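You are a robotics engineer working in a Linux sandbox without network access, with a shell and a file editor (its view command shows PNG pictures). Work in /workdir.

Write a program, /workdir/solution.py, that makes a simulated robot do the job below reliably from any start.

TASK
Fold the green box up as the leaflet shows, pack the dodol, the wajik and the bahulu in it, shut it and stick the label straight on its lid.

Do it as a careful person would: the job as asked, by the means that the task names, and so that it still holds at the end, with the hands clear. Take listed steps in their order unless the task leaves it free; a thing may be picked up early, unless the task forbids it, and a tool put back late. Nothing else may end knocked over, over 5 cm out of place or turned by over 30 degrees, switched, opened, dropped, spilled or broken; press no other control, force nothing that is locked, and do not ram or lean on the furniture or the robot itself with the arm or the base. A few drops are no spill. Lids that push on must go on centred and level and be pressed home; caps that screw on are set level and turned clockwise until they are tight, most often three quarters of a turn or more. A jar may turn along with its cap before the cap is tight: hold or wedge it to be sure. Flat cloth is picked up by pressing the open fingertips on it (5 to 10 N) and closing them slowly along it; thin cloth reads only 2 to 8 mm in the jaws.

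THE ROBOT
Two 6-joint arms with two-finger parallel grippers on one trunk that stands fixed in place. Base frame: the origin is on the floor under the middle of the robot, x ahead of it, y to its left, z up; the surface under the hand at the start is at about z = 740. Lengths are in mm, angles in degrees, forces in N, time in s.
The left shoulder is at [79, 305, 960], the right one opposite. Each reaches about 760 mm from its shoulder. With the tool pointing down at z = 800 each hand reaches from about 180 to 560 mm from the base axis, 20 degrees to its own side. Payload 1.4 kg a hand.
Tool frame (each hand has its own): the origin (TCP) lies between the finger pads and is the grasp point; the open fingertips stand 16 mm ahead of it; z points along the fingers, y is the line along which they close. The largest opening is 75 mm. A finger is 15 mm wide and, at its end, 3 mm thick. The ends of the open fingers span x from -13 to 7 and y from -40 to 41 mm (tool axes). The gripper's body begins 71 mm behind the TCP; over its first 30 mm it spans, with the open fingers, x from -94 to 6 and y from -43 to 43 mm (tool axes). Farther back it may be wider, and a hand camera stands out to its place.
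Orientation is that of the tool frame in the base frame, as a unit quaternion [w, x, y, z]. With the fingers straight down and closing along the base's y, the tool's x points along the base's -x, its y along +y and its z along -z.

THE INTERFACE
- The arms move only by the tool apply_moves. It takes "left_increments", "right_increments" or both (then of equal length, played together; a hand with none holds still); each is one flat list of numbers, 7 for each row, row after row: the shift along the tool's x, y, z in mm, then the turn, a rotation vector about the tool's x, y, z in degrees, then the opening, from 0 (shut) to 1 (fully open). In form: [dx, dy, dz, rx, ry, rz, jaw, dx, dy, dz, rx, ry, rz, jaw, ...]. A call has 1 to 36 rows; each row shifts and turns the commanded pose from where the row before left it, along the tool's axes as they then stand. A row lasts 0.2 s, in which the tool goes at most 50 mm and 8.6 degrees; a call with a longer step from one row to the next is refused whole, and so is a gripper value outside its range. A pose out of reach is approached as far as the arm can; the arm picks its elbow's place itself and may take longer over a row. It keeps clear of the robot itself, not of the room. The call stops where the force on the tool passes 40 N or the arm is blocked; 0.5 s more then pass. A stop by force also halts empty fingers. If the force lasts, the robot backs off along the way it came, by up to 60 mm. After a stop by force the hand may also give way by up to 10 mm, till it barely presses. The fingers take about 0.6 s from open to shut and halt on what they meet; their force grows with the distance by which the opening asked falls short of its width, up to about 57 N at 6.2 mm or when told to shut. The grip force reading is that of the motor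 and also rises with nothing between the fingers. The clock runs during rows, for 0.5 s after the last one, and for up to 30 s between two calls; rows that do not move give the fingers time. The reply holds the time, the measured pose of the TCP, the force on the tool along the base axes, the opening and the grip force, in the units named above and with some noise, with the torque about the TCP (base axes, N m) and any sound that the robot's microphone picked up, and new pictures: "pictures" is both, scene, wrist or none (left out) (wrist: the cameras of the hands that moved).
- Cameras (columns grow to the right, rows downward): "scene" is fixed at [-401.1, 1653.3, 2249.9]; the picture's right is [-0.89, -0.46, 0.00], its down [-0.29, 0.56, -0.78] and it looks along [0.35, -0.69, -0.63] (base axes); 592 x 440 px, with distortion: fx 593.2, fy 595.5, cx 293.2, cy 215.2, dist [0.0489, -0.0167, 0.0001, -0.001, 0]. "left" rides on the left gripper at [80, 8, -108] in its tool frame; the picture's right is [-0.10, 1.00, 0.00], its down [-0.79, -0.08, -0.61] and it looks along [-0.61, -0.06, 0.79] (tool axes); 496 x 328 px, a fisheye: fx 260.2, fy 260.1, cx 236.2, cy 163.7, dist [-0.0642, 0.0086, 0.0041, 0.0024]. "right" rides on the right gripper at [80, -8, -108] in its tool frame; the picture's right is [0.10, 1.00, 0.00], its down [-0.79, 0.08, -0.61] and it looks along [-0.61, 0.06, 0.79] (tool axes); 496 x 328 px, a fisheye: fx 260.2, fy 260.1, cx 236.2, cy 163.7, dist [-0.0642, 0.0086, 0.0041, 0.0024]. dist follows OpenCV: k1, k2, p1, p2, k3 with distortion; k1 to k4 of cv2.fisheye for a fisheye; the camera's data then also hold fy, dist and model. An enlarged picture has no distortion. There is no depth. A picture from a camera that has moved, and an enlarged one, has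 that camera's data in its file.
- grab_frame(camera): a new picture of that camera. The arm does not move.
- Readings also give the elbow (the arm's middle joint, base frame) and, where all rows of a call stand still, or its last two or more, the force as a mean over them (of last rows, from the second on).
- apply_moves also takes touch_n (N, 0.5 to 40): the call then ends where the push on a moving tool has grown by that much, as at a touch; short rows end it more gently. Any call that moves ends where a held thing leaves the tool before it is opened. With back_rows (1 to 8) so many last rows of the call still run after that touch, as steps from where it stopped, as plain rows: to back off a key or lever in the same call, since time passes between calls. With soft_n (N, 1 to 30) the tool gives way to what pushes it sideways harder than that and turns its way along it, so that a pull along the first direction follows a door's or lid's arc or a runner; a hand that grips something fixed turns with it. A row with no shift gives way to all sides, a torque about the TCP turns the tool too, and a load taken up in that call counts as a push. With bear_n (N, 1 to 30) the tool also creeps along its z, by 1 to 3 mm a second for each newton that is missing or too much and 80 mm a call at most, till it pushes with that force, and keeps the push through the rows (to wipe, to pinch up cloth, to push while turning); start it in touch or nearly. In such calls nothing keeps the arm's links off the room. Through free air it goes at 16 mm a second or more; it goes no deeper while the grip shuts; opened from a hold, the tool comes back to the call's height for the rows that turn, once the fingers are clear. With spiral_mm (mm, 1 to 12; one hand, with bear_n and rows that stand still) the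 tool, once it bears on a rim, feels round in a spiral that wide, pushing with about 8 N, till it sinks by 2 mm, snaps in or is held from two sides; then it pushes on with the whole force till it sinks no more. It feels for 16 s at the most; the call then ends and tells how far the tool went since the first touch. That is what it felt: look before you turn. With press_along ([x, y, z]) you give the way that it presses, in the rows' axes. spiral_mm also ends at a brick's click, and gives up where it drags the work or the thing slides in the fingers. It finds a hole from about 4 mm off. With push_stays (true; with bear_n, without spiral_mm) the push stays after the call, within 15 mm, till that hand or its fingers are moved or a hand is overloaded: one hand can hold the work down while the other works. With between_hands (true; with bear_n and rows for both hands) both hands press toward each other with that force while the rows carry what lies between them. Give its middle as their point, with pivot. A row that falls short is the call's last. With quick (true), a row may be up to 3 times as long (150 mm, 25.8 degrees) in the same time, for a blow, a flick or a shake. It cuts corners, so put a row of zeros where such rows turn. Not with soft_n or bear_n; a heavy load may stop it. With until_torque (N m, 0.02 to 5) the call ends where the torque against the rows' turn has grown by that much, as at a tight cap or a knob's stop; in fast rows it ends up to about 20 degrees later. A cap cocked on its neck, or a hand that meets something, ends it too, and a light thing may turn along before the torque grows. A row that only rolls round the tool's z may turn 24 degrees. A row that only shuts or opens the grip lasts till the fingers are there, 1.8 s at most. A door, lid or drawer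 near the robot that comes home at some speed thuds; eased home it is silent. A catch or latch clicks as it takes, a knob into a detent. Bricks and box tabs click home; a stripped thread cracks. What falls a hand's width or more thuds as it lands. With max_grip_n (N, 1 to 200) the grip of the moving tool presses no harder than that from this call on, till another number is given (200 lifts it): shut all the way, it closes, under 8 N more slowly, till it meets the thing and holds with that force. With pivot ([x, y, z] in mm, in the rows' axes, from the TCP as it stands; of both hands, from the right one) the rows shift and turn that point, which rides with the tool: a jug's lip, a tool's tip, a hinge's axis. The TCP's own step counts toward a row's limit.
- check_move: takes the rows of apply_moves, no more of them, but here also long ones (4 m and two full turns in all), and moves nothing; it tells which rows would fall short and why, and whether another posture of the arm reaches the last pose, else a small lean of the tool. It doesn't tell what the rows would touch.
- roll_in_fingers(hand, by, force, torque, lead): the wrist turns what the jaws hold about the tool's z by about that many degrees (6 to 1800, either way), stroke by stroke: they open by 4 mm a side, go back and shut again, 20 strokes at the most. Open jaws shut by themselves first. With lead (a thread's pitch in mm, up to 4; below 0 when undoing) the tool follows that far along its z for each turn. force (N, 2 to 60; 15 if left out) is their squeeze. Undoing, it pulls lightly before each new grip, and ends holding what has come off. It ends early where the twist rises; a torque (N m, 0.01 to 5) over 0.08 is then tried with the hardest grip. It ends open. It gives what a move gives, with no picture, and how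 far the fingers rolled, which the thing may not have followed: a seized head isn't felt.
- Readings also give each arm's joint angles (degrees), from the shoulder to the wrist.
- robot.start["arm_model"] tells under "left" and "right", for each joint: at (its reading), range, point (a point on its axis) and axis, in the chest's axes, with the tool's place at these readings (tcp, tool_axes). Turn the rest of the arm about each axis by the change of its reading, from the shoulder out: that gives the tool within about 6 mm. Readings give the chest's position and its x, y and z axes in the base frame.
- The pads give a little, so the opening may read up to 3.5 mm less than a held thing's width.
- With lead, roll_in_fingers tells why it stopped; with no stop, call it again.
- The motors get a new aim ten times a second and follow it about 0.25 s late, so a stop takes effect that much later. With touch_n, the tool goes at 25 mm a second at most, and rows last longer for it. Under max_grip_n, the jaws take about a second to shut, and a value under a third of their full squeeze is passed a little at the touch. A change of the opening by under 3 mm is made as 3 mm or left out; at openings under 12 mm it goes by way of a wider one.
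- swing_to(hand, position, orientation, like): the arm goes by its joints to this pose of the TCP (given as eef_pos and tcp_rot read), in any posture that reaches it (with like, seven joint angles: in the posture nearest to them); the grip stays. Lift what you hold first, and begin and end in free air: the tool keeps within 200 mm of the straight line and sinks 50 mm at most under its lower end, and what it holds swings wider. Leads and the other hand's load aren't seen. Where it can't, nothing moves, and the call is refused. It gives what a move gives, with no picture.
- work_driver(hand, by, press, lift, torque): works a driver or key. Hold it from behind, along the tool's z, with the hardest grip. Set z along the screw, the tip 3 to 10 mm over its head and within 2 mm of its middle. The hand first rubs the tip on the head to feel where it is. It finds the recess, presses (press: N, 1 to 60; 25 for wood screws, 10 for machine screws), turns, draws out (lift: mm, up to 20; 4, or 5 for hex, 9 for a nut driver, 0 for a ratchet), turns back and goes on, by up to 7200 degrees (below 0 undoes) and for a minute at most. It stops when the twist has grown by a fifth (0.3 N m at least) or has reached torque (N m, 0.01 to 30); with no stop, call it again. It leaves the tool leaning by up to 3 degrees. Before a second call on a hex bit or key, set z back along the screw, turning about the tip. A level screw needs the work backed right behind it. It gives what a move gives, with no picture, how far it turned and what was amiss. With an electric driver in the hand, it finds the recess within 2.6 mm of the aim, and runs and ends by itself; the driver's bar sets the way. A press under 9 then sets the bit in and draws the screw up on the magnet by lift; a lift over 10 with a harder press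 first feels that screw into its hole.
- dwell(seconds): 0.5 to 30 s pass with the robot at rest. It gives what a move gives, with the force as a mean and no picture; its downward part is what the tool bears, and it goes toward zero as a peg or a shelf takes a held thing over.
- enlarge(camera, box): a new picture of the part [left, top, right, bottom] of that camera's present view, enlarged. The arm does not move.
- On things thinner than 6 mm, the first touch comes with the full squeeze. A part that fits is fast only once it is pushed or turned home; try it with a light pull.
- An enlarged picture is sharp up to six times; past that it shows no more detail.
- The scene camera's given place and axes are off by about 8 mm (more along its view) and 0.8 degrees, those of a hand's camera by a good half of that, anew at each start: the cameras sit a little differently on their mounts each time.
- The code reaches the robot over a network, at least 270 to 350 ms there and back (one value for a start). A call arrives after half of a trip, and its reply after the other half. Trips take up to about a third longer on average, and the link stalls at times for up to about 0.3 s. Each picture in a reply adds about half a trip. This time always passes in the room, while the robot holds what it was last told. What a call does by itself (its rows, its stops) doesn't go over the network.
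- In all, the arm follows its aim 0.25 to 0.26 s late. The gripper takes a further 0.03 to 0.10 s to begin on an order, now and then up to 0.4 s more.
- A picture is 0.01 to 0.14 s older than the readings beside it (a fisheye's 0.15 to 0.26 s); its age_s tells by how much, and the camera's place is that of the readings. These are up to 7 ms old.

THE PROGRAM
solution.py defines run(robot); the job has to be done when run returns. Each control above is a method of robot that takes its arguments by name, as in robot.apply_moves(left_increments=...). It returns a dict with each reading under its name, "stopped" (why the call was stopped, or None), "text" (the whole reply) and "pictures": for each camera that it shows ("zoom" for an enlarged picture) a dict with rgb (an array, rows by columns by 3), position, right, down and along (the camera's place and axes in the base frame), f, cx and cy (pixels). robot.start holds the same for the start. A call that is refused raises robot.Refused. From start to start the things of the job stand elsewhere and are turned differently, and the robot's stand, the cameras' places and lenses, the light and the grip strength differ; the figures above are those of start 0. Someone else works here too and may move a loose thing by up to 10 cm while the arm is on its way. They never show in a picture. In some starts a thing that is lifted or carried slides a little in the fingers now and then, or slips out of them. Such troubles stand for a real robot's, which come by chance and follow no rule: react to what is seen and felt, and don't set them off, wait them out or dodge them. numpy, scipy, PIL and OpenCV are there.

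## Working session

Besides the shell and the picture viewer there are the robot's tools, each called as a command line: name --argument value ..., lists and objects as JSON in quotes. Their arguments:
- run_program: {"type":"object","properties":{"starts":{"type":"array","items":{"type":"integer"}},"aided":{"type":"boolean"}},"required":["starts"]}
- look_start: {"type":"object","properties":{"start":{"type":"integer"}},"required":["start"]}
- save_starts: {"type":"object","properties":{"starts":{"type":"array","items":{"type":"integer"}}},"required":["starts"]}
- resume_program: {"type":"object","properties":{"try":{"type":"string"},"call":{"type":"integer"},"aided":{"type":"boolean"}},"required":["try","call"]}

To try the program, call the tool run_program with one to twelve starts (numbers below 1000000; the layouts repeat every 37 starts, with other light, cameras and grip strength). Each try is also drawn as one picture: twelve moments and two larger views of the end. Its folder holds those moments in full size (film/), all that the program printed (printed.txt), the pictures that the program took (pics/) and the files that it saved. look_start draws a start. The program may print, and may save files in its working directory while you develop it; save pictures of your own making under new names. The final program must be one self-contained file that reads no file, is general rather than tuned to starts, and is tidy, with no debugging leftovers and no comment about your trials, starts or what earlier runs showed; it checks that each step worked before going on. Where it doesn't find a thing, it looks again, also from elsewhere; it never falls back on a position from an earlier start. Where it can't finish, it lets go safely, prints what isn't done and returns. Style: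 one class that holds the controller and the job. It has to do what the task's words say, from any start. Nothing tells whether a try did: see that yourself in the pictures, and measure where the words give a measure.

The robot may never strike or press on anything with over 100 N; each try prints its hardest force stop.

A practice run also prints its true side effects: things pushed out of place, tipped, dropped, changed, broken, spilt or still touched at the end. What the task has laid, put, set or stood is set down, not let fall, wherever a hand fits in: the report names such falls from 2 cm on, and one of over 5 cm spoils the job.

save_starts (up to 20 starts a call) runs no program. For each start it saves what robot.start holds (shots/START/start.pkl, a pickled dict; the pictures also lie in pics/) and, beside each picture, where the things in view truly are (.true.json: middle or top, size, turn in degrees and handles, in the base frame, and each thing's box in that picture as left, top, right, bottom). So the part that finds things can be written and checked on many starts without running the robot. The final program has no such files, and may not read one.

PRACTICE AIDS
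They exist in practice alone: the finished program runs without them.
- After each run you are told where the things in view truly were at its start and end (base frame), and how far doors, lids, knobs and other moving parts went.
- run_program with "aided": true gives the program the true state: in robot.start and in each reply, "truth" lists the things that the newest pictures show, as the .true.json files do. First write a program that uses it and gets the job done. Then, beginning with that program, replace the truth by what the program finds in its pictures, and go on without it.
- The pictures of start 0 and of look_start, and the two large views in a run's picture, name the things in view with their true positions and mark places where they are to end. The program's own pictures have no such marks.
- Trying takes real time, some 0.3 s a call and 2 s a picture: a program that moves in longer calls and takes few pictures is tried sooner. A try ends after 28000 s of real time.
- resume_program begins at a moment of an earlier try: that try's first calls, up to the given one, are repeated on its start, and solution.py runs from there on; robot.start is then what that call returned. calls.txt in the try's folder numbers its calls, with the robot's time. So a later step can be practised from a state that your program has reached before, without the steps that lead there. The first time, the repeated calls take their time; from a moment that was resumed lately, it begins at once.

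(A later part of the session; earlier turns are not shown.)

View /workdir/v/f.png

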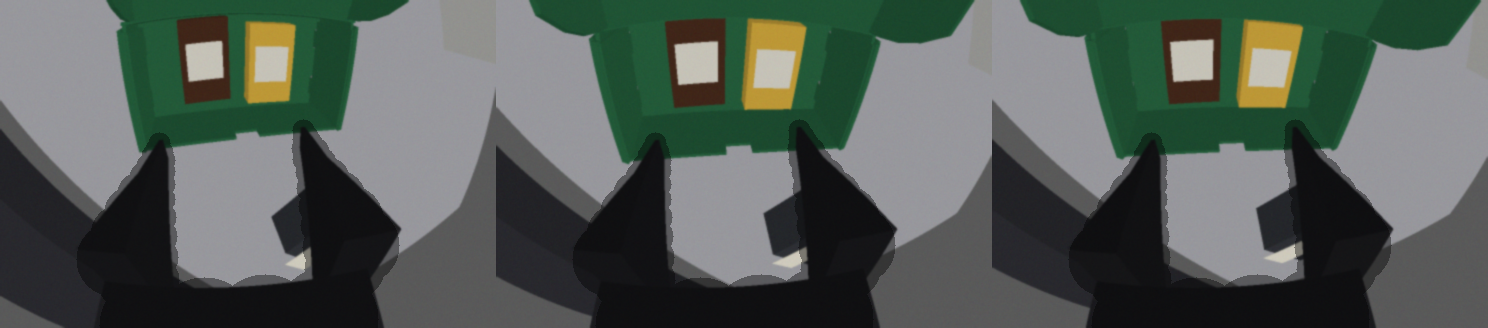

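```bash
cd /workdir && python3 - <<'EOF'
import sys; sys.path.insert(0,'/workdir')
from ed import edit
edit('25_things.py',
('''off = abs(sides - size).max() / (0.05 * size[1] + 0.012 * far)''','''off = abs(sides - size).max() / (0.05 * size[1] + 0.012 * far + 15 * self.in_tray(place))'''),
('''    def note(self''','''    def in_tray(self, place):
        return self.angles["left outer"] > 60 and (abs(carry(inv(self.box), place[:3, 3])[:2]) < (80, 40)).all()

    def note(self'''),
('''        local = inv(self.box) @ place
        if name in SWEETS and self.angles["left outer"] > 60 and (abs(local[:2, 3]) < (80, 40)).all():
            self.packed[name] = shift(0, 0, 2 * HALF_CARD) @ local''','''        if name in SWEETS and self.in_tray(place):
            self.packed[name] = shift(0, 0, 2 * HALF_CARD) @ inv(self.box) @ place'''))
edit('sim/sim.py',(".8, .002, (4, 3))",".8, .002, (0, 0))"),('''<weld name="feed" body1="label" solref=".02 1"/><weld name="stick" body1="lid" body2="label" active="false"/>''',''))
s=open('/workdir/sim/par.py').read()
s+='''    st = vars(s).setdefault('lab', ['feeder', s.label0])
    for h in HANDS:
        T = s.B(h); w = d.joint(h + 'f1').qpos[0] * 2e3
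        if st[0] == 'feeder' and w < 1.5 and norm(T[:3, 3] - carry(st[1], (0, -25, 0))) < 12: st[0] = h
        elif st[0] == h:
            st[1] = T @ pose(np.c_[X, Z, -Y], (0, 0, 23))
            if w > 8: st[:] = 'lid', pose(aimed(Z, np.cross(T[:3, 2], Z)), T[:3, 3] * (1, 1, 0) + unit(T[:3, 2] * (1, 1, 0)) * 23 + Z * (743.3 if T[2, 3] < 775 else 806.5))
    a = m.jnt_qposadr[m.body('label').jntadr[0]]; d.qpos[a:a + 3] = st[1][:3, 3] / 1e3; d.qpos[a + 3:a + 7] = Rotation.from_matrix(st[1][:3, :3]).as_quat()[[3, 0, 1, 2]]; a = m.jnt_dofadr[m.body('label').jntadr[0]]; d.qvel[a:a + 6] = 0
'''
open('/workdir/sim/par.py','w').write(s)
edit('ex/x2.py',
('''    if phase in SNAP and not SIM(s): s.robot.grab_frame(camera=OTHER[job.hand] if job.holding and phase != 'leave' and s.robot.n % 2 else job.hand)''',
'''    if re.search(SNAP, job.step.title + ':' + phase): zoom(s, s.where(job.hand)[:3, 3], job.step.title + ':' + phase)
def zoom(s, point, tag='', half=46):
    if SIM(s): return
    c = s.robot.start['pictures']['scene']; u, v = np.clip(project(c, carry(inv(camera_pose(c)), point)), 50, (540, 390))
    r = s.robot.enlarge(camera='scene', box=[int(u - half), int(v - half * .75), int(u + half), int(v + half * .75)])
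    im = cv2.resize(r['pictures']['zoom']['rgb'][..., ::-1], (400, 300), interpolation=cv2.INTER_AREA); cv2.putText(im, f'{s.robot.n} {tag}', (4, 14), 0, .45, (0, 255, 255), 1); cv2.imwrite(f'z{s.robot.n:04d}.png', im)'''),
('SNAP = ()',"SNAP = '^(roll|raise|lid back|back wall|peel|lay|shut|push .* ear).*:(over|down|squeeze|leave|on|pinch|off|tuck|home|lift)'"))
EOF
cat > ex/x4.py <<'EOF'
exec(open('/workdir/ex/x2.py').read()) if 0 else 0
def run_steps(p, make):
    def one():
        steps = [(rank, f(*args)) for rank, f, *args in make()]
        if steps: p.advance(steps)
        return not steps
    p.persist('x', one, 30)
def exp_a(p):
    a = p.angles
    for side in HANDS[::1 - 2 * (START % 2)]:
        run_steps(p, lambda: p.flap_steps(side + ' inner', 35, 115, 0))
        run_steps(p, lambda: [(0, p.raise_step, side, s) for s in (120, 100)] if a[side + ' outer'] < 40 else [(0, p.roll_step, side, 48), (1, p.roll_step, side, 36)] if p.flap_angle(side + ' inner') < 170 else [])
def exp_b(p):
    a = p.angles
    run_steps(p, lambda: p.flap_steps('tuck', 70, 140, FLAP_TIME))
    run_steps(p, lambda: [(0, p.lid_step, s) for s in (90, 104, 78)] if a['lid'] > -45 else [(0, p.back_step, *s) for s in ((84, 116), (100, 112), (70, 100), (84, 100))] if a['back'] < 79 else [])
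    run_steps(p, lambda: [(0, p.push_step, n, 143, 10) for n in a if 'back ear' in n and a[n] < 73])
def exp_c(p):
    def label():
        peels = p.peels(); say('peels', len(peels))
        for m in ((0, 170, 3), (0, 0, 3), (130, 0, 3), (-130, 0, 3), (0, 86, 3), (0, -86, 3), (190, 0, 3), (-190, 0, 3)):
            m = np.array(m, float)
            if p.arrange(p.lay_step(peels, m), p.box):
                say('middle', m); ok = p.stick_label(m); L = p.label_on_lid(m); t = p.robot.truth['label']
                say('LABEL', ok, None if L is None else (L[:2, 3], heading(L)), 'true', carry(inv(p.box), true_pose_of(p, 'label')[:3, 3]), heading(inv(p.box) @ true_pose_of(p, 'label')), t); zoom(p, carry(p.box, m)); break
        return True
    p.persist('label', label, 2)
    for name, x in zip(SWEETS, (60, -60, 0)):
        def one():
            p.seek(name); report_things(p); takes = p.takes(name) or p.takes(name, True)
            if not takes: return True
            put = p.arrange(p.put_step(name, planar(x, 3, 0, 3)[None], np.zeros(1), takes), p.box) or p.arrange(p.put_step(name, *p.free_spots(), takes[:6]), p.box)
            p.shift_sweet(next(j for j in takes if j.hand == put.hand and j.step.grips[j.index] == put.step.grips[put.index]), put)
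            say('PUT', name, p.robot.truth[name]); report_things(p); p.seek(name); report_things(p); return True
        p.persist(name, one, 2)
def stages(p):
    {9: exp_a, 23: exp_a, 20: exp_a, 22: exp_b, 8: exp_b, 19: exp_b, 21: exp_c, 25: exp_c, 14: exp_c}[START % 37](p); say('ALL DONE')
LIMIT = 370
EOF
sed -i '1d' ex/x4.py
cat > mk.sh <<'EOF'
#!/bin/bash
# mk.sh [experiment]: builds solution.py
cd /workdir
if [ -z "$1" ]; then cat src/*.py > solution.py; elif [ $1 = x2 ]; then cat src/[0-8]*.py ex/dev.py ex/x2.py > solution.py; else cat src/[0-8]*.py ex/dev.py ex/x2.py ex/$1.py > solution.py; fi
python3 -m pyflakes solution.py 2>/dev/null; python3 -c "import ast;ast.parse(open('solution.py').read())"
EOF
./mk.sh x4; time (for n in 21 25 14 9 23 20 22 8 19; do python3 sim/go.py $n & [ $(jobs -r | wc -l) -ge 2 ] && wait -n; done; wait); for n in 21 25 14 9 23 20 22 8 19; do ./sm.sh sim/out/run_start$n/out.txt | sed -E 's/ (lt|rt|li|ri)=\S+//g' | cut -c1-150; grep -A12 Traceback sim/out/run_start$n/out.txt | tail -7; done
```

```text
21 robot 152 s; real 49 s; calls 86
25 robot 165 s; real 55 s; calls 86
14 robot 140 s; real 50 s; calls 84
9 robot 153 s; real 53 s; calls 86
23 robot 163 s; real 55 s; calls 86
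20 robot 171 s; real 55 s; calls 86
22 robot 160 s; real 53 s; calls 86
8 robot 154 s; real 48 s; calls 86
19 robot 169 s; real 56 s; calls 86
# sim/out/run_start21/out.txt

                  ~~~~~~~~^^^
  File "/workdir/sim/out/run_start21/prog.py", line 2319, in start_up
    p.get_bearings(); t = p.robot.truth['green box']; p.offset = p.box @ inv(planar(*t['centre'][:2], t['yaw']))
    ~~~~~~~~~~~~~~^^
  File "/workdir/sim/out/run_start21/prog.py", line 2197, in get_bearings
    self.seek("label")
    ~~~~~~~~~^^^^^^^^^
# sim/out/run_start25/out.txt

                  ~~~~~~~~^^^
  File "/workdir/sim/out/run_start25/prog.py", line 2319, in start_up
    p.get_bearings(); t = p.robot.truth['green box']; p.offset = p.box @ inv(planar(*t['centre'][:2], t['yaw']))
    ~~~~~~~~~~~~~~^^
  File "/workdir/sim/out/run_start25/prog.py", line 2197, in get_bearings
    self.seek("label")
    ~~~~~~~~~^^^^^^^^^
# sim/out/run_start14/out.txt

                  ~~~~~~~~^^^
  File "/workdir/sim/out/run_start14/prog.py", line 2319, in start_up
    p.get_bearings(); t = p.robot.truth['green box']; p.offset = p.box @ inv(planar(*t['centre'][:2], t['yaw']))
    ~~~~~~~~~~~~~~^^
  File "/workdir/sim/out/run_start14/prog.py", line 2197, in get_bearings
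    self.seek("label")
    ~~~~~~~~~^^^^^^^^^
# sim/out/run_start9/out.txt

                  ~~~~~~~~^^^
  File "/workdir/sim/out/run_start9/prog.py", line 2319, in start_up
    p.get_bearings(); t = p.robot.truth['green box']; p.offset = p.box @ inv(planar(*t['centre'][:2], t['yaw']))
    ~~~~~~~~~~~~~~^^
  File "/workdir/sim/out/run_start9/prog.py", line 2197, in get_bearings
    self.seek("label")
    ~~~~~~~~~^^^^^^^^^
# sim/out/run_start23/out.txt

                  ~~~~~~~~^^^
  File "/workdir/sim/out/run_start23/prog.py", line 2319, in start_up
    p.get_bearings(); t = p.robot.truth['green box']; p.offset = p.box @ inv(planar(*t['centre'][:2], t['yaw']))
    ~~~~~~~~~~~~~~^^
  File "/workdir/sim/out/run_start23/prog.py", line 2197, in get_bearings
    self.seek("label")
    ~~~~~~~~~^^^^^^^^^
# sim/out/run_start20/out.txt

                  ~~~~~~~~^^^
  File "/workdir/sim/out/run_start20/prog.py", line 2319, in start_up
    p.get_bearings(); t = p.robot.truth['green box']; p.offset = p.box @ inv(planar(*t['centre'][:2], t['yaw']))
    ~~~~~~~~~~~~~~^^
  File "/workdir/sim/out/run_start20/prog.py", line 2197, in get_bearings
    self.seek("label")
    ~~~~~~~~~^^^^^^^^^
# sim/out/run_start22/out.txt

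                  ~~~~~~~~^^^
  File "/workdir/sim/out/run_start22/prog.py", line 2319, in start_up
    p.get_bearings(); t = p.robot.truth['green box']; p.offset = p.box @ inv(planar(*t['centre'][:2], t['yaw']))
    ~~~~~~~~~~~~~~^^
  File "/workdir/sim/out/run_start22/prog.py", line 2197, in get_bearings
    self.seek("label")
    ~~~~~~~~~^^^^^^^^^
# sim/out/run_start8/out.txt

                  ~~~~~~~~^^^
  File "/workdir/sim/out/run_start8/prog.py", line 2319, in start_up
    p.get_bearings(); t = p.robot.truth['green box']; p.offset = p.box @ inv(planar(*t['centre'][:2], t['yaw']))
    ~~~~~~~~~~~~~~^^
  File "/workdir/sim/out/run_start8/prog.py", line 2197, in get_bearings
    self.seek("label")
    ~~~~~~~~~^^^^^^^^^
# sim/out/run_start19/out.txt

                  ~~~~~~~~^^^
  File "/workdir/sim/out/run_start19/prog.py", line 2319, in start_up
    p.get_bearings(); t = p.robot.truth['green box']; p.offset = p.box @ inv(planar(*t['centre'][:2], t['yaw']))
    ~~~~~~~~~~~~~~^^
  File "/workdir/sim/out/run_start19/prog.py", line 2197, in get_bearings
    self.seek("label")
    ~~~~~~~~~^^^^^^^^^
real	4m25.196s
user	7m50.762s
sys	0m2.213s
```

```bash
cd /workdir && sed -i 's/<body name="label" {PQ(L)}>/<body name="label" gravcomp="1" {PQ(L)}>/' sim/sim.py && cat > many.sh <<'EOF'
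#!/bin/bash
# many.sh starts: runs solution.py on the stand-in and sums up
cd /workdir
for n in "$@"; do python3 sim/go.py $n $K & [ $(jobs -r | wc -l) -ge 2 ] && wait -n; done; wait
for n in "$@"; do ./sm.sh sim/out/run_start$n/out.txt | sed -E 's/ (lt|rt|li|ri)=\S+//g' | cut -c1-150; grep -m1 -A40 Traceback sim/out/run_start$n/out.txt | grep -m1 -B5 -E '^[A-Za-z_.]*(Error|Snag)'; done
EOF
chmod +x many.sh; time ./many.sh 21 9; grep -E "peels|middle|LABEL|PUT|thing" sim/out/run_start21/out.txt | cut -c1-200
```

```text
21 robot 189 s; real 59 s; calls 108
9 robot 323 s; real 116 s; calls 144
# sim/out/run_start21/out.txt
# sim/out/run_start9/out.txt

93 lever right inner r [316 35 -86] c43 |
108 fold right inner from 70 to 115 r [316. 37 -86] c50 !SNAG the flap is not in the fingers |
121 raise right r [317 34 -86] c59 | ro=38(38)
149 raise right r [324 42 -86] c72 | ro=50(49)
182 roll right r [320 43. -87] c84 !SOUND sound click | ro=100(77)
234 lever left inner l [320 43 -87] c106 |
250 fold left inner from 70 to 115 l [325 43 -88] c115 |
266 raise left l [330 57 -89. ] c125 | lo=52(52)
297 roll left l [326 44 -83. ] c138 !SOUND sound click | lo=71(70) !ALL DONE
   thing wajik far 427 at [295.8 413.4] 59 off [-1.9  2.7] 0.1
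   thing dodol far 474 at [518.7 240. ] 4 off [-2.2 -2.8] 0.0
   thing bahulu far 412 at [429.5 242.8] 94 off [-2.7  3. ] 0.1
   thing label far 300 at [ 486.6 -335.4] -81 off [-1.5  3.9] -0.1
peels 7
   thing wajik far 427 at [295.8 413.4] 59 off [-1.9  2.7] 0.1
   thing label far 300 at [ 486.6 -335.4] -81 off [-1.5  3.9] -0.1
   thing bahulu far 247 at [426.6 240.6] 94 off [-0.7  0. ] 0.1
   thing dodol far 300 at [517.1 238. ] 4 off [-0.5 -1. ] -0.1
PUT dodol {'name': 'dodol', 'centre': [342.8694592712254, -127.73517205230561, 751.9887979083111], 'yaw': np.float64(105.91137189971751), 'tilt': 0}
   thing wajik far 427 at [295.8 413.4] 59 off [-1.9  2.7] 0.1
   thing label far 300 at [ 486.6 -335.4] -81 off [-1.5  3.9] -0.1
   thing bahulu far 247 at [426.6 240.6] 94 off [-0.7  0. ] 0.1
   thing dodol far 999 at [ 342.5 -122.5] 107 off [-2.8 -0.7] 0.1
   thing wajik far 427 at [295.8 413.4] 59 off [-1.9  2.7] 0.1
   thing label far 300 at [ 486.6 -335.4] -81 off [-1.5  3.9] -0.1
   thing bahulu far 247 at [426.6 240.6] 94 off [-0.7  0. ] 0.1
   thing dodol far 300 at [ 339.2 -117.6] 107 off [2.8 1.1] -0.1
   thing label far 300 at [ 486.6 -335.4] -81 off [-1.5  3.9] -0.1
   thing bahulu far 247 at [426.6 240.6] 94 off [-0.7  0. ] 0.1
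   thing dodol far 300 at [ 339.2 -117.6] 107 off [2.8 1.1] -0.1
   thing wajik far 300 at [294.2 414.1] 59 off [-1.6  1. ] 0.1
PUT wajik {'name': 'wajik', 'centre': [309.11728407483815, -13.606400601603958, 751.988432741686], 'yaw': np.float64(-73.69020806981372), 'tilt': 0}
   thing label far 300 at [ 486.6 -335.4] -81 off [-1.5  3.9] -0.1
   thing bahulu far 247 at [426.6 240.6] 94 off [-0.7  0. ] 0.1
   thing dodol far 261 at [ 344.2 -120.5] 107 off [-1.4 -2.9] 0.3
   thing wajik far 999 at [308.9  -7.1] -73 off [1.7 2.7] -0.2
   thing label far 300 at [ 486.6 -335.4] -81 off [-1.5  3.9] -0.1
   thing bahulu far 247 at [426.6 240.6] 94 off [-0.7  0. ] 0.1
   thing dodol far 261 at [ 344.2 -120.5] 107 off [-1.4 -2.9] 0.3
   thing wajik far 300 at [308.6  -6.6] 107 off [1.1 2.5] 0.1
   thing label far 300 at [ 486.6 -335.4] -81 off [-1.5  3.9] -0.1
   thing dodol far 261 at [ 344.2 -120.5] 107 off [-1.4 -2.9] 0.3
   thing wajik far 300 at [308.6  -6.6] 107 off [1.1 2.5] 0.1
   thing bahulu far 300 at [428.7 240.6] 94 off [-0.6  2. ] 0.0
PUT bahulu {'name': 'bahulu', 'centre': [326.40860231377195, -71.33991706524475, 751.9913062204554], 'yaw': np.float64(105.97405351243486), 'tilt': 0}
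   thing label far 300 at [ 486.6 -335.4] -81 off [-1.5  3.9] -0.1
   thing dodol far 261 at [ 344.2 -120.5] 107 off [-1.4 -2.9] 0.3
   thing wajik far 300 at [308.6  -6.6] 107 off [1.1 2.5] 0.1
   thing bahulu far 999 at [323.7 -65.1] 107 off [-1.3  0.6] 0.0
   thing label far 300 at [ 486.6 -335.4] -81 off [-1.5  3.9] -0.1
   thing dodol far 261 at [ 344.2 -120.5] 107 off [-1.4 -2.9] 0.3
   thing wajik far 300 at [308.6  -6.6] 107 off [1.1 2.5] 0.1
   thing bahulu far 300 at [325.9 -62.7] 107 off [ 0.4 -2.3] 0.2Traceback (most recent call last):
  File "<stdin>", line 8, in <module>
NameError: name 'n' is not defined

real	1m56.623s
user	2m54.418s
sys	0m0.836s
```

```bash
cd /workdir && python3 blk.py sim/out/run_start9 'inner from|raise|roll' 'liw|riw|lwt|rwt|low|row' 7 | cut -c1-200
```

```text
=== fold right inner from 70 to 115 by right t=108 cost -28 along [-3 0 -9] box [316 37 -86]
[50] pinch t=116 | r tip[185 7 40] err[4 7 1] F[1 -0 2] w0 B317,19,743,-86,1 low=0 riw=51 rwt=19.0
look right [54] [317 34 -86] NEW 0.2s
=== raise right by right t=121 cost -73 along [-0 0 -10] box [317 34 -86]
[59] pinch t=134 | r tip[167 -24 39] err[-0 -2 7] F[6 -5 4] w2 | l tip[-133 -22 4] err[1 -4 1] F[-1 2 19] w45 B312,23,742,-86,0 liw=-0 lwt=1 riw=63 rwt=26.2
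[60] over t=138 | r tip[94 -20 111] err[5 4 3] F[6 -3 4] w2 | l tip[-132 -22 4] err[2 -4 1] F[-0 1 19] w45 B315,39,741,-86,0 liw=-0 lwt=0 riw=24 row=71 rwt=6.3
[64] leave t=147 | r tip[143 -24 152] err[-2 -0 3] F[-0 -0 -3] w34 | l tip[-129 -21 4] err[5 -3 1] F[0 1 19] w44 B319,31,742,-85,0 liw=-0 lwt=1 riw=35 row=38 rwt=9.8
look right [66] [324 42 -86] NEW ro=38(38)~1 0.4s
=== raise right by right t=149 cost -69 along [5 5 -6] box [324 42 -86]
[72] pinch t=166 | r tip[132 21 68] err[0 -5 -2] F[8 -4 3] w2 | l tip[-132 15 4] err[2 -3 1] F[-0 1 18] w45 B318,31,741,-86,0 liw=-0 lwt=1 riw=53 row=41 rwt=32.8
[73] over t=170 | r tip[79 21 98] err[0 -0 1] F[9 -3 2] w2 | l tip[-132 14 4] err[2 -3 1] F[0 1 18] w45 B316,31,741,-86,0 liw=-0 lwt=1 riw=21 row=91 rwt=7.3
[75] leave t=177 | r tip[142 21 146] err[-2 -0 3] F[-1 0 -4 ] w34 | l tip[-131 14 4] err[3 -3 1] F[0 0 18] w45 B316,31,741,-87,0 liw=-0 lwt=1 riw=35 row=48 rwt=12.8
look right [77] [321 43 -87] NEW ro=50(49)~0 0.3s
=== roll right by right t=182 cost -80 along [-4 0 -9] box [320 43 -87]
[84] over t=195 | r tip[93 -1 52] err[2 -1 -0] F[3 -4 3] w66 | l tip[-133 -21 4] err[1 -3 1] F[-1 2 19] w45 B316,31,742,-86,0 liw=-0 lwt=1 riw=60 row=77 rwt=47.5
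[85] down t=198 | r tip[92 -0 25] err[-0 -0 7] F[-0 0 6] w14 | l tip[-133 -21 4] err[1 -3 1] F[-1 1 19] w45 B316,32,742,-86,0 liw=-0 lwt=1 riw=89 row=89 rwt=83.9
SOUND sound click
[86] squeeze t=200 | r tip[94 -0 25 ] err[-0 -0 8] F[-4 5 9] w9 | l tip[-133 -21 4] err[1 -3 1] F[-1 1 20] w45 B316,32,741,-86,0 liw=-0 lwt=1 riw=95 row=90 rwt=84.4
[87] leave t=202 | r tip[95 1 94] err[-0 1 3] F[-0 -1 -3] w30 | l tip[-133 -21 4] err[1 -3 1] F[-1 1 19] w45 B316,32,742,-86,0 liw=-0 lwt=1 riw=79 row=77 rwt=97.9
look right [90] [321 43 -87] NEW ro=100(77)~12 0.4s
INSPECT False {}
=== fold left inner from 70 to 115 by left t=250 cost -30 along [3 0 -9] box [325 43 -88]
[115] pinch t=258 | l tip[-182 3 40] err[-2 3 4] F[-3 1 1] w2 B323,36,742,-88,0 liw=53 lwt=18 riw=74 row=73 rwt=102.9
[116] over t=260 | l tip[-146 4 40] err[5 1 0] F[-7 -7 4] w2 B330,27,743,-86,1 liw=66 lwt=48 riw=74 row=73 rwt=102.9
[117] back t=263 | l tip[-185 6 38] err[-2 3 -2 ] F[-0 0 5] w2 B322,40,742,-89,0 liw=48 lwt=22 riw=74 row=73 rwt=102.9
[118] leave t=265 | l tip[-198 -0 95] err[3 -3 3 ] F[1 -0 -5] w34 B326,46,741,-89,0 liw=32 lwt=20 riw=74 row=73 rwt=102.9
look left [119] [330 56 -89 ] NEW 0.4s
INSPECT True {'right inner': (77, 74)}
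look left [120] [330 57 -89 ] NEW 0.2s
=== raise left by left t=266 cost -68 along [0 2 -9] box [330 57 -89 ]
[125] pinch t=280 | l tip[-166 21 33] err[2 -6 -1] F[-1 0 -5] w2 | r tip[41 40 5] err[-5 -4 5] F[-0 2 18] w0 B325,46,742,-88,0 liw=49 low=5 lwt=34 riw=74 row=73 rwt=103.0
[126] over t=284 | l tip[-75 18 92] err[3 -3 -5] F[-6 -2 0] w2 | r tip[43 41 5] err[-3 -4 5] F[0 0 18] w0 B321,40,744,-84,2 liw=13 low=95 lwt=10 riw=74 row=73 rwt=103.0
[130] leave t=293 | l tip[-115 17 145] err[3 -4 3] F[-1 1 -4] w34 | r tip[49 47 5] err[2 1 5] F[2 2 19] w0 B323,33,741,-82,0 liw=33 low=51 lwt=21 riw=74 row=73 rwt=103.0
look left [133] [326 44 -83 ] NEW lo=52(52)~0 1.1s
=== roll left by left t=297 cost -76 along [4 0 -9] box [326 44 -83 ]
[138] over t=311 | l tip[-92 -3 53] err[-1 -3 0] F[-2 1 7 ] w66 | r tip[105 -7 41] err[10 -13 -24] F[-0 1 5] w0 B322,33,741,-82,0 liw=57 low=79 lwt=47 riw=55 row=58 rwt=121.2
[139] down t=315 | l tip[-88 -2 24] err[4 -2 6] F[1 -0 7] w14 | r tip[108 -7 39] err[13 -13 -26] F[-1 0 5] w0 B324,25,741,-82,0 liw=88 low=85 lwt=88 riw=60 row=62 rwt=116.2
SOUND sound click
[140] squeeze t=317 | l tip[-87 -2 22] err[7 -2 6] F[2 0 10] w9 | r tip[108 -8 38] err[13 -14 -27] F[-0 0 5] w0 B324,24,741,-83,0 liw=82 low=87 lwt=98 riw=59 row=62 rwt=116.5
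[141] leave t=319 | l tip[-93 -3 94] err[1 -3 3] F[1 -0 -5] w30 | r tip[109 -8 38] err[14 -14 -27] F[-0 0 4] w0 B324,20,741,-82,0 liw=78 low=70 lwt=100 riw=62 row=65 rwt=113.9
look left [144] [328 31 -82] NEW lo=71(70)~0 0.5s
ALL DONE
[144] end t=322.6 B323,20,741,-82,0 liw=78.0 low=70.2 lwt=100.8 riw=71.2 row=72.0 rwt=105.7
```

```bash
cd /workdir && python3 - <<'EOF'
import sys; sys.path.insert(0,'/workdir')
from ed import edit
edit('30_plan.py',
('spots=None, hold=HOLD,','spots=None, hold=HOLD, held_from=0,'),
('self.apart(job.body[::3], bodies)','self.apart(job.body[step.held_from::3], bodies)'),
('self.apart(job.body[:, None], job.holder.body)','self.apart(job.body[step.held_from:, None], job.holder.body)'))
edit('50_pack.py',
("for y in (-18, -6, 6, 18)], 7.0","for y in (-22, -10, 10, 22)], 7.0\n        step.held_from = -4"))
EOF
./mk.sh x4; cd sim; cat > t1.py <<'EOF'
from tr import *
p, r = resume(21, 0)
peels = p.peels()
print([(j.hand, j.step.flips[j.index], round(j.cost)) for j in peels])
for m in ((0, 170, 3), (0, 0, 3), (130, 0, 3), (0,0,66)):
    st = p.lay_step(peels, np.array(m, float))
    print(m, st.gaps, [len(p.variants(st, h, p.box, 0, 12)) for h in HANDS], len(p.holders(st).goals), [len(p.variants(st.holders, h, p.box, 0, 12)) for h in HANDS], bool(p.arrange(st, p.box)))
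EOF
python3 t1.py
```

```text
[('right', np.int64(-1), -30), ('right', np.int64(1), -29), ('right', np.int64(-1), -26), ('right', np.int64(-1), -26), ('right', np.int64(1), -26), ('right', np.int64(-1), -20), ('right', np.int64(1), -20)]
(0, 170, 3) {'left': array([-1., -1., -1., -1., -1., -1., -1., -1., -1., -1., -1., -1., -1., -1., -1., -1.]), 'right': array([99., 99., 99., 99., 99., 99., 99., 99., 99., 99., 99., 99., 99., 99., 99., 99.])} [0, 8] 0 [0, 0] False
(0, 0, 3) {'left': array([-1., -1., -1., -1., -1., -1., -1., -1., -1., -1., -1., -1., -1., -1., -1., -1.]), 'right': array([99., 99., 99., 99., 99., 99., 99., 99., 99., 99., 99., 99., 99., 99., 99., 99.])} [0, 0] 3708 [12, 12] False
(130, 0, 3) {'left': array([-1., -1., -1., -1., -1., -1., -1., -1., -1., -1., -1., -1., -1., -1., -1., -1.]), 'right': array([99., 99., 99., 99., 99., 99., 99., 99., 99., 99., 99., 99., 99., 99., 99., 99.])} [0, 1] 3228 [12, 12] False
(0, 0, 66) {'left': array([-1., -1., -1., -1., -1., -1., -1., -1., -1., -1., -1., -1., -1., -1., -1., -1.]), 'right': array([99., 99., 99., 99., 99., 99., 99., 99., 99., 99., 99., 99., 99., 99., 99., 99.])} [0, 1] 2688 [12, 12] False
```

```bash
cd /workdir && python3 - <<'EOF'
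import sys; sys.path.insert(0,'/workdir')
from ed import edit
edit('30_plan.py',
('''            gaps = np.where(good, 99.0, 0)''','''            gaps = np.where(jaws == 0 if step.spots else good, 99.0, 0)'''))
EOF
./mk.sh x4; cd sim; python3 t1.py | cut -c330-; cd ..; time ./many.sh 21 25 14 22 8 19; grep -E "peels|middle|LABEL" sim/out/run_start{21,25,14}/out.txt | cut -c1-200
```

```text
25 robot 136 s; real 42 s; calls 66
21 robot 267 s; real 80 s; calls 140
14 robot 187 s; real 55 s; calls 111
22 robot 196 s; real 64 s; calls 130
8 robot 189 s; real 61 s; calls 130
19 robot 219 s; real 67 s; calls 136
# sim/out/run_start21/out.txt
# sim/out/run_start25/out.txt
# sim/out/run_start14/out.txt
# sim/out/run_start22/out.txt
 !SNAG no step can be done with the box where it is !SNAG no step can be done with the box where it is !SNAG no step can be done with the box where it
# sim/out/run_start8/out.txt
 !SNAG no step can be done with the box where it is !SNAG no step can be done with the box where it is !SNAG no step can be done with the box where it
# sim/out/run_start19/out.txt
 !SNAG no step can be done with the box where it is !SNAG no step can be done with the box where it is !SNAG no step can be done with the box where it
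sim/out/run_start21/out.txt:peels 7
sim/out/run_start21/out.txt:middle [  0. 170.   3.]
sim/out/run_start21/out.txt:LABEL True (array([ -0.4, 172.8]), np.float64(-179.99069177136744)) true [  0. 172.   0.] 0.10564656359509958 {'name': 'label', 'centre': [489.81338538943066, -25.571136353
sim/out/run_start25/out.txt:peels 4
sim/out/run_start25/out.txt:middle [130.   0.   3.]
sim/out/run_start25/out.txt:peels 4
sim/out/run_start25/out.txt:middle [190.   0.   3.]
sim/out/run_start14/out.txt:peels 2Traceback (most recent call last):
  File "<stdin>", line 8, in <module>
NameError: name 'n' is not defined
Traceback (most recent call last):
  File "<stdin>", line 8, in <module>
NameError: name 'n' is not defined
Traceback (most recent call last):
  File "<stdin>", line 8, in <module>
NameError: name 'n' is not defined

real	3m32.912s
user	6m6.787s
sys	0m1.738s
```

```bash
cd /workdir && sed -i "s/print('#',f); cur=''/print('#',f); cur=''; n=0/" sm.sh && python3 - <<'EOF'
import sys; sys.path.insert(0,'/workdir')
from ed import edit
edit('ex/x4.py',("    run_steps(p, lambda: p.flap_steps('tuck'","    run_steps(p, lambda: [] if p.handles() or p.arrange(p.lever_step('tuck', 48), p.box) else [s for h in HANDS for s in p.flap_steps(h + ' inner', 35, 115, 0)])\n    run_steps(p, lambda: p.flap_steps('tuck'"))
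EOF
./mk.sh x4; awk '/^peels/{f=1} f' sim/out/run_start25/out.txt | cut -c1-180 | head -30;  awk '/^peels/{f=1} f' sim/out/run_start21/out.txt | cut -c1-180 | head -24; ./many.sh 22 8
```

```text
peels 4
middle [130.   0.   3.]
SNAG the label can't be brought to the lid
  look left [45] hits 191 0.80 misfit 0 place [ 401.3   12.9 -116.1] NEW  0.1s
steps 2 label
peels 4
middle [190.   0.   3.]
[49] near t=106.3 | r tip[456.5 201.1  95.8] err[2.1 3.5 3.1] F[-2.1 -6.6  3.1] w44.0 B420,9,741,-116,0
[52] on t=109.6 | r tip[447.7 216.7  78.3] err[2.1 3.7 3.3] F[-0.8 -5.9  2.8] w44.0 B420,9,741,-116,0
[55] pinch t=113.6 | r tip[446.  212.6  74.9] err[ 0.   0.2 -0.8] F[-0.8  0.9 -1.4] w0 B420,9,741,-116,0
[56] off t=117.8 | r tip[463.2 189.6 164.6] err[2.7 2.6 4.6] F[-1.2  1.2 -3.4] w0 B420,9,741,-116,0
=== lay the label by right t=117.8 cost -65 along [-0.  -4.2 -9.1] box [ 401.3   12.9 -116.1] 
  look right [58] hits 139 0.83 misfit 2 place [ 400.8   11.6 -116.1]   0.1s
[59] near t=124.7 | r tip[194.8 -12.9  70.1] err[ 4.7  0.2 -3.2] F[-1.6  0.3  2.8] w0 B420,9,741,-116,0
[62] down t=130.8 | r tip[194.4  25.8   3.9] err[ 4.5  2.4 -0.4] F[ 4.6 -7.6  5. ] w0 B420,9,742,-116,0 riw=0.6 rwt=-0.6
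SNAG the left hand has no free way
  look left [66] hits 191 0.80 misfit 0 place [ 401.    12.1 -116. ] NEW  0.1s
END Snag('label')
[66] end t=135.9 B420,9,741,-116,0
peels 7
middle [  0. 170.   3.]
[44] near t=89.3 | r tip[301.1  40.2  93.7] err[0.3 0.9 1. ] F[-2.8 -6.2  4.8] w44.0 B324,-73,741,-74,0
[46] on t=91.5 | r tip[303.6  57.8  76.1] err[0.3 1.  1.1] F[-2.3 -5.6  5.3] w44.0 B324,-73,741,-74,0
[48] pinch t=94.6 | r tip[302.3  55.8  74.6] err[-0.9 -0.3 -1.1] F[ 3.   2.4 -0.4] w0 B324,-73,741,-74,0
[49] off t=98.8 | r tip[299.8  27.7 160.7] err[0.7 0.6 0.7] F[ 0.5  3.1 -5.6] w0 B324,-73,741,-74,0
=== lay the label by right t=98.8 cost -62 along [ 0.   7.1 -7.1] box [321.5 -65.5 -73.3] 
  look right [51] hits 108 0.90 misfit 0 place [321.5 -65.5 -73.3]   0.1s
[52] near t=103.7 | r tip[ -2.  162.9  59.4] err[-2.2 -2.9 -2.6] F[-0.5  0.1  4.3] w0 B324,-73,741,-74,0
[55] down t=109.7 | r tip[  0.4 145.8   4.4] err[ 0.1 -1.5 -1.1] F[0.4 1.1 6.6] w0 B324,-73,741,-74,0
[58] leave t=119.4 | r tip[  0.3 103.3  71.6] err[ 0.1 -1.1 -0.9] F[-0.7  5.6 -5.1] w20.0 | l tip[-16.5 191.7   6.4] err[ 2.4 -3.1  6.4] F[-1.8 -2.2 12.1] w0 B324,-73,742,-74,0
  look right [61] hits 116 0.99 misfit 0 place [321.6 -65.7 -73.2] NEW  0.1s
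=== press the label on by left t=123.1 cost -28 along [ 1.7  1.7 -9.7] box [321.6 -65.7 -73.2] 
  look left [64] hits 133 0.99 misfit 1 place [322.1 -65.3 -73.3]   0.1s
[65] near t=132.1 | l tip[  0.3 170.3  17.1] err[ 0.7 -3.3 -1.4] F[1.2 0.4 2.8] w0 B324,-73,741,-74,0
[68] press t=148.6 | l tip[ 17.1 171.4  10.1] err[-1.5 -2.2 -2.4] F[-1.6 -0.9 -2.9] w0 B324,-73,741,-74,0
[69] leave t=150.4 | l tip[ 19.9 173.5  75. ] err[1.3 0.1 1.5] F[-1.3 -0.  -3.7] w0 B324,-73,741,-74,0
  look left [70] hits 132 1.00 misfit 1 place [321.9 -65.3 -73.4] NEW  0.1s
  look right [73] hits 167 0.90 misfit 0 place [321.9 -65.2 -73.4]   0.1s
LABEL True (array([ -0.4, 172.8]), np.float64(-179.99069177136744)) true [  0. 172.   0.] 0.10564656359509958 {'name': 'label', 'centre': [489.81338538943066, -25.571136353280746, 
steps 2 dodol
   thing wajik far 427 at [295.8 413.4] 59 off [-1.9  2.7] 0.1
   thing label far 300 at [ 485.8 -336.1] -81 off [306.3 -93.1] -8.0
   thing bahulu far 377 at [426.6 245.8] 94 off [-5.9  0.3] 0.2
22 robot 410 s; real 137 s; calls 148
8 robot 418 s; real 155 s; calls 154
# sim/out/run_start22/out.txt

90 lever right inner r [296 -69. -90] c43 |
106 fold right inner from 70 to 115 r [302 -69. -88] c51 !SNAG the flap is not in the fingers |
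118 slide by right inner r [305 -69 -89] to [265 -62 -97] c58 |
131 lever tuck r [270 -57 -97] c64 | tuck=20(20)
149 fold tuck from 90 to 140 r [269 -57 -97] c73 | tuck=79(82)
177 lid back r [272 -47 -98] c84 | back=37(36) lid=-58(-56) lbe=-0(-3)
222 back wall r [258. -53 -98] c101 | back=69(69) lid=-59(-59) tuck=79(83) lbe=-0(-3)
269 back wall r [ 258 -60 -100. ] c113 | back=75(75) lid=-57(-58) lbe=-3(-9) rbe=-0(-8)
315 back wall r [ 257 -77 -100] c126 | back=76(77) lid=-57(-57) lbe=-3(-16) rbe=-0(-16)
362 back wall r [260 -94 -99] c140 | back=81(81) lid=-59(-60) lbe=-20(-31) rbe=-16(-31)
# sim/out/run_start8/out.txt

85 lever left inner l [ 340. -59 -104. ] c43 |
101 fold left inner from 70 to 115 l [ 338 -61 -103] c51 !SNAG the flap is not in the fingers |
113 slide by left inner l [ 335 -59 -105] to [ 273 -133 -89] c58 |
128 lever tuck r [ 273 -142 -89] c64 | tuck=21(21)
151 fold tuck from 90 to 140 r [ 274. -143. -89.] c75 | tuck=80(82)
182 lid back r [ 280 -146 -88] c85 | back=34(33) lid=-53(-53) tuck=79(82) lbe=-5(-0)
234 slide by left inner r [ 268 -147 -90] to [ 269 -153 -82] c101 | lbe=-5(-0) lo=0(12)
255 back wall l [ 278 -155 -81. ] | lo=13(9) !SNAG the box is not as it was | back=34(34) lid=-53(-53) lbe=-7(-0) lo=13(9)
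273 slide by left inner r [ 302 -187 -85] to [ 282 -167 -85] c117 |
293 back wall l [ 281 -157 -85] c126 | back=65(65) lid=-57(-57) tuck=79(82) lo=9(3)
345 slide by tuck r [ 305. -175 -84] to [ 285. -155 -84] c137 | tuck=79(82)
366 back wall l [ 285 -156 -84] c146 | back=78(76) lid=-58(-55) tuck=79(83) lbe=-1(-10) lo=5(9) rbe=-1(-9)
```

```bash
cd /workdir && python3 - <<'EOF'
import sys; sys.path.insert(0,'/workdir')
from ed import edit
edit('50_pack.py',('''        self.play(job, "down")
        self.hold(job)
''','''        self.play(job, "down")
        with suppress(Snag):
            self.hold(job)
'''))
edit('sim/sim.py',("w = s.d.joint(h + 'f1').qpos[0] * 2e3\n","w = s.d.joint(h + 'f1').qpos[0] * 2e3; w = max(w, 2.) if sum(s.gname[g] == h + ' pad' and s.gname[o] in s.cn for c in s.d.contact for g, o in (c.geom, c.geom[::-1])) > 1 else w\n"))
EOF
cat > dry.py <<'EOF'
import glob, pickle, sys, time, os, json, re, traceback
os.environ['OPENBLAS_NUM_THREADS']='1'
exec(''.join(open(f).read() for f in sorted(glob.glob('/workdir/src/[0-8]*.py'))))
np.set_printoptions(precision=0, suppress=True, linewidth=200)
EDGE={9:144,22:224,21:189,8:193,19:223}
class Dry(Packer):
    """Kinematics only."""
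    def send(s, orders, **o): s.clock += .2*max(map(len,orders.values()))+.9
    def wait(s, t): s.clock += t
    def joints(s, h): return s.arms[h].q if hasattr(s.arms[h],'q') else Packer.joints(s,h)
    def width(s, h): return 46 if s.arms[h].load else max(s.arms[h].jaw, 2)
    def settle(s,*a,**k): s.clock += 1.5
    def adjust(s): pass
    def shoot(s, h): s.clock += .6; return SimpleNamespace(hand=h,q=s.arms[h].q,found={k:v[1] for k,v in s.things.items()})
    def look(s,*a,**k): return None
    def slipped(s,*a): return 0*Z
    def seek(s, name): s.clock += 5; return
    def label_on_lid(s, m): return shift(m) if s.log[-1].startswith('lay') else None
    def begin(s, job):
        t=job.step.title
        s.log.append('>%d,%d,%d'%tuple(np.r_[job.way[-1,:2,3],heading(job.way[-1])]) if hasattr(job,'way') else re.sub(r' from.*','',t).replace('left ','l').replace('right ','r').replace('lever ','L').replace('fold ','F').replace('push ','P').replace(' the ','').replace(' ','').replace('wing','w').replace('inner','i').replace('front','f').replace('back','b').replace('ear','e').replace('tuck','t'))
        Packer.begin(s, job); s.ok=True
    def recover(s, e): s.log.append('!'+'_'.join(str(e).split()[-3:])); s.ok=False; Packer.recover(s,e)
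    def inspect(s, h, after, disturbed=()):
        s.clock += 3
        if s.ok:
            s.angles.update(after)
            if any('outer' in k and v>85 for k,v in after.items()): s.angles.update({k:90 for k in s.angles if 'ear' in k and k.split()[0] in list(after)[0]},front=88,back=88)
            if len(s.log)>1 and s.log[-1]=='makeroom':
                for k,v in s.packed.items(): s.packed[k]=planar(np.sign(v[0,3])*54,3,0,3)
            if 'ear' not in s.log[-1] and s.log[-1][0] in '>F': s.box_places.append(s.box_places[-1]+s.random.normal(0,1,3)*(6,6,2))
        s.ok=False
def load(n, seed=0):
    st=pickle.load(open(f'/workdir/shots/{n}/start.pkl','rb')); p=Dry(SimpleNamespace(start=st)); p.log=[]; p.clock=95; p.ok=False; p.random=np.random.default_rng(seed)
    T={t['name']:t for f in glob.glob(f'/workdir/shots/{n}/pics/*.true.json') for t in json.load(open(f))['things']}
    p.box_places=[np.r_[T['green box']['centre'][:2],T['green box']['yaw']]]
    for i,k in enumerate(SWEETS): t=T.get(k,dict(centre=[300+110*i,480],yaw=40*i)); p.note(k,planar(*t['centre'][:2],t['yaw']))
    t=T.get('label',dict(centre=[400,-380],yaw=-90)); L=planar(*t['centre'][:2],t['yaw']); p.note('label',L@shift(0,0,75)); p.note('feeder',L@shift(0,44,0))
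    floor=carry(p.box,np.c_[p.panels['floor'].outline,np.zeros(4)])[:,0].min()
    p.table_edge=EDGE.get(n,min(floor-25,260,min(v[1][0,3] for v in p.things.values())-60))
    p.obstacles['leaflet']=(planar(max(p.table_edge+460,carry(p.box,p.edges.points)[:,0].max()),0,0)@pose(spin(Y,20)),np.array([0,-600,0]),np.array([200,600,300]))
    p.get_bearings=lambda:None; p.T=T
    return p
def print(*a, **k): p.log.append(' '.join(map(str,a))) if 'again' not in a[0] else 0
if __name__=='__main__':
  for n in eval(sys.argv[1]):
    p=load(n%37,n); t=time.time(); b=p.box_places[0]
    try: p.work()
    except Exception: p.log.append(traceback.format_exc()[-400:])
    sys.stdout.write(f"{n} {b} edge {p.table_edge:.0f} | {len(p.log)} steps {sum(x[0]=='>' for x in p.log)} slides {p.clock:.0f}s cpu {time.time()-t:.0f} | {' '.join(p.log)}\n"); sys.stdout.flush()
EOF
./mk.sh x4; timeout 200 python3 dry.py "[9]"; cp solution.py /tmp/sol_x4.py; (python3 dry.py "range(0,27,2)" > v/dry_a.txt 2>&1 &) ; (python3 dry.py "range(1,27,2)" > v/dry_b.txt 2>&1 &)
```

```text
9 [311.  24. -86.] edge 144 | 44 steps 4 slides 1442s cpu 89 | Lli Fli Lri Fri >251,-18,-83 Lt Ft >379,-60,-1 Lf Ff Llw Flw Plw Lrw Frw lidb >379,-35,-16 bwall Plbe Plfe !no_free_way Prfe Plfe >379,-27,-50 Prbe raiseleft rollleft raiseright rollright putdodol putwajik makeroom putbahulu putbahulu putbahulu putbahulu putbahulu putbahulu putbahulu putbahulu putbahulu putbahulu putbahulu not done: the bahulu is not packed
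```

```bash
cd /workdir && pkill -f dry.py; python3 - <<'EOF'
import sys; sys.path.insert(0,'/workdir')
from ed import edit
edit('50_pack.py',('''abs(offsets[grip]) / 3, (name,),''','''abs(offsets[grip]) / 3, (name, *self.packed),'''))
EOF
./mk.sh x4; (python3 dry.py "range(0,27,2)" > v/dry_a.txt 2>&1 &) ; (python3 dry.py "range(1,27,2)" > v/dry_b.txt 2>&1 &)
```

```text
(no output)
```

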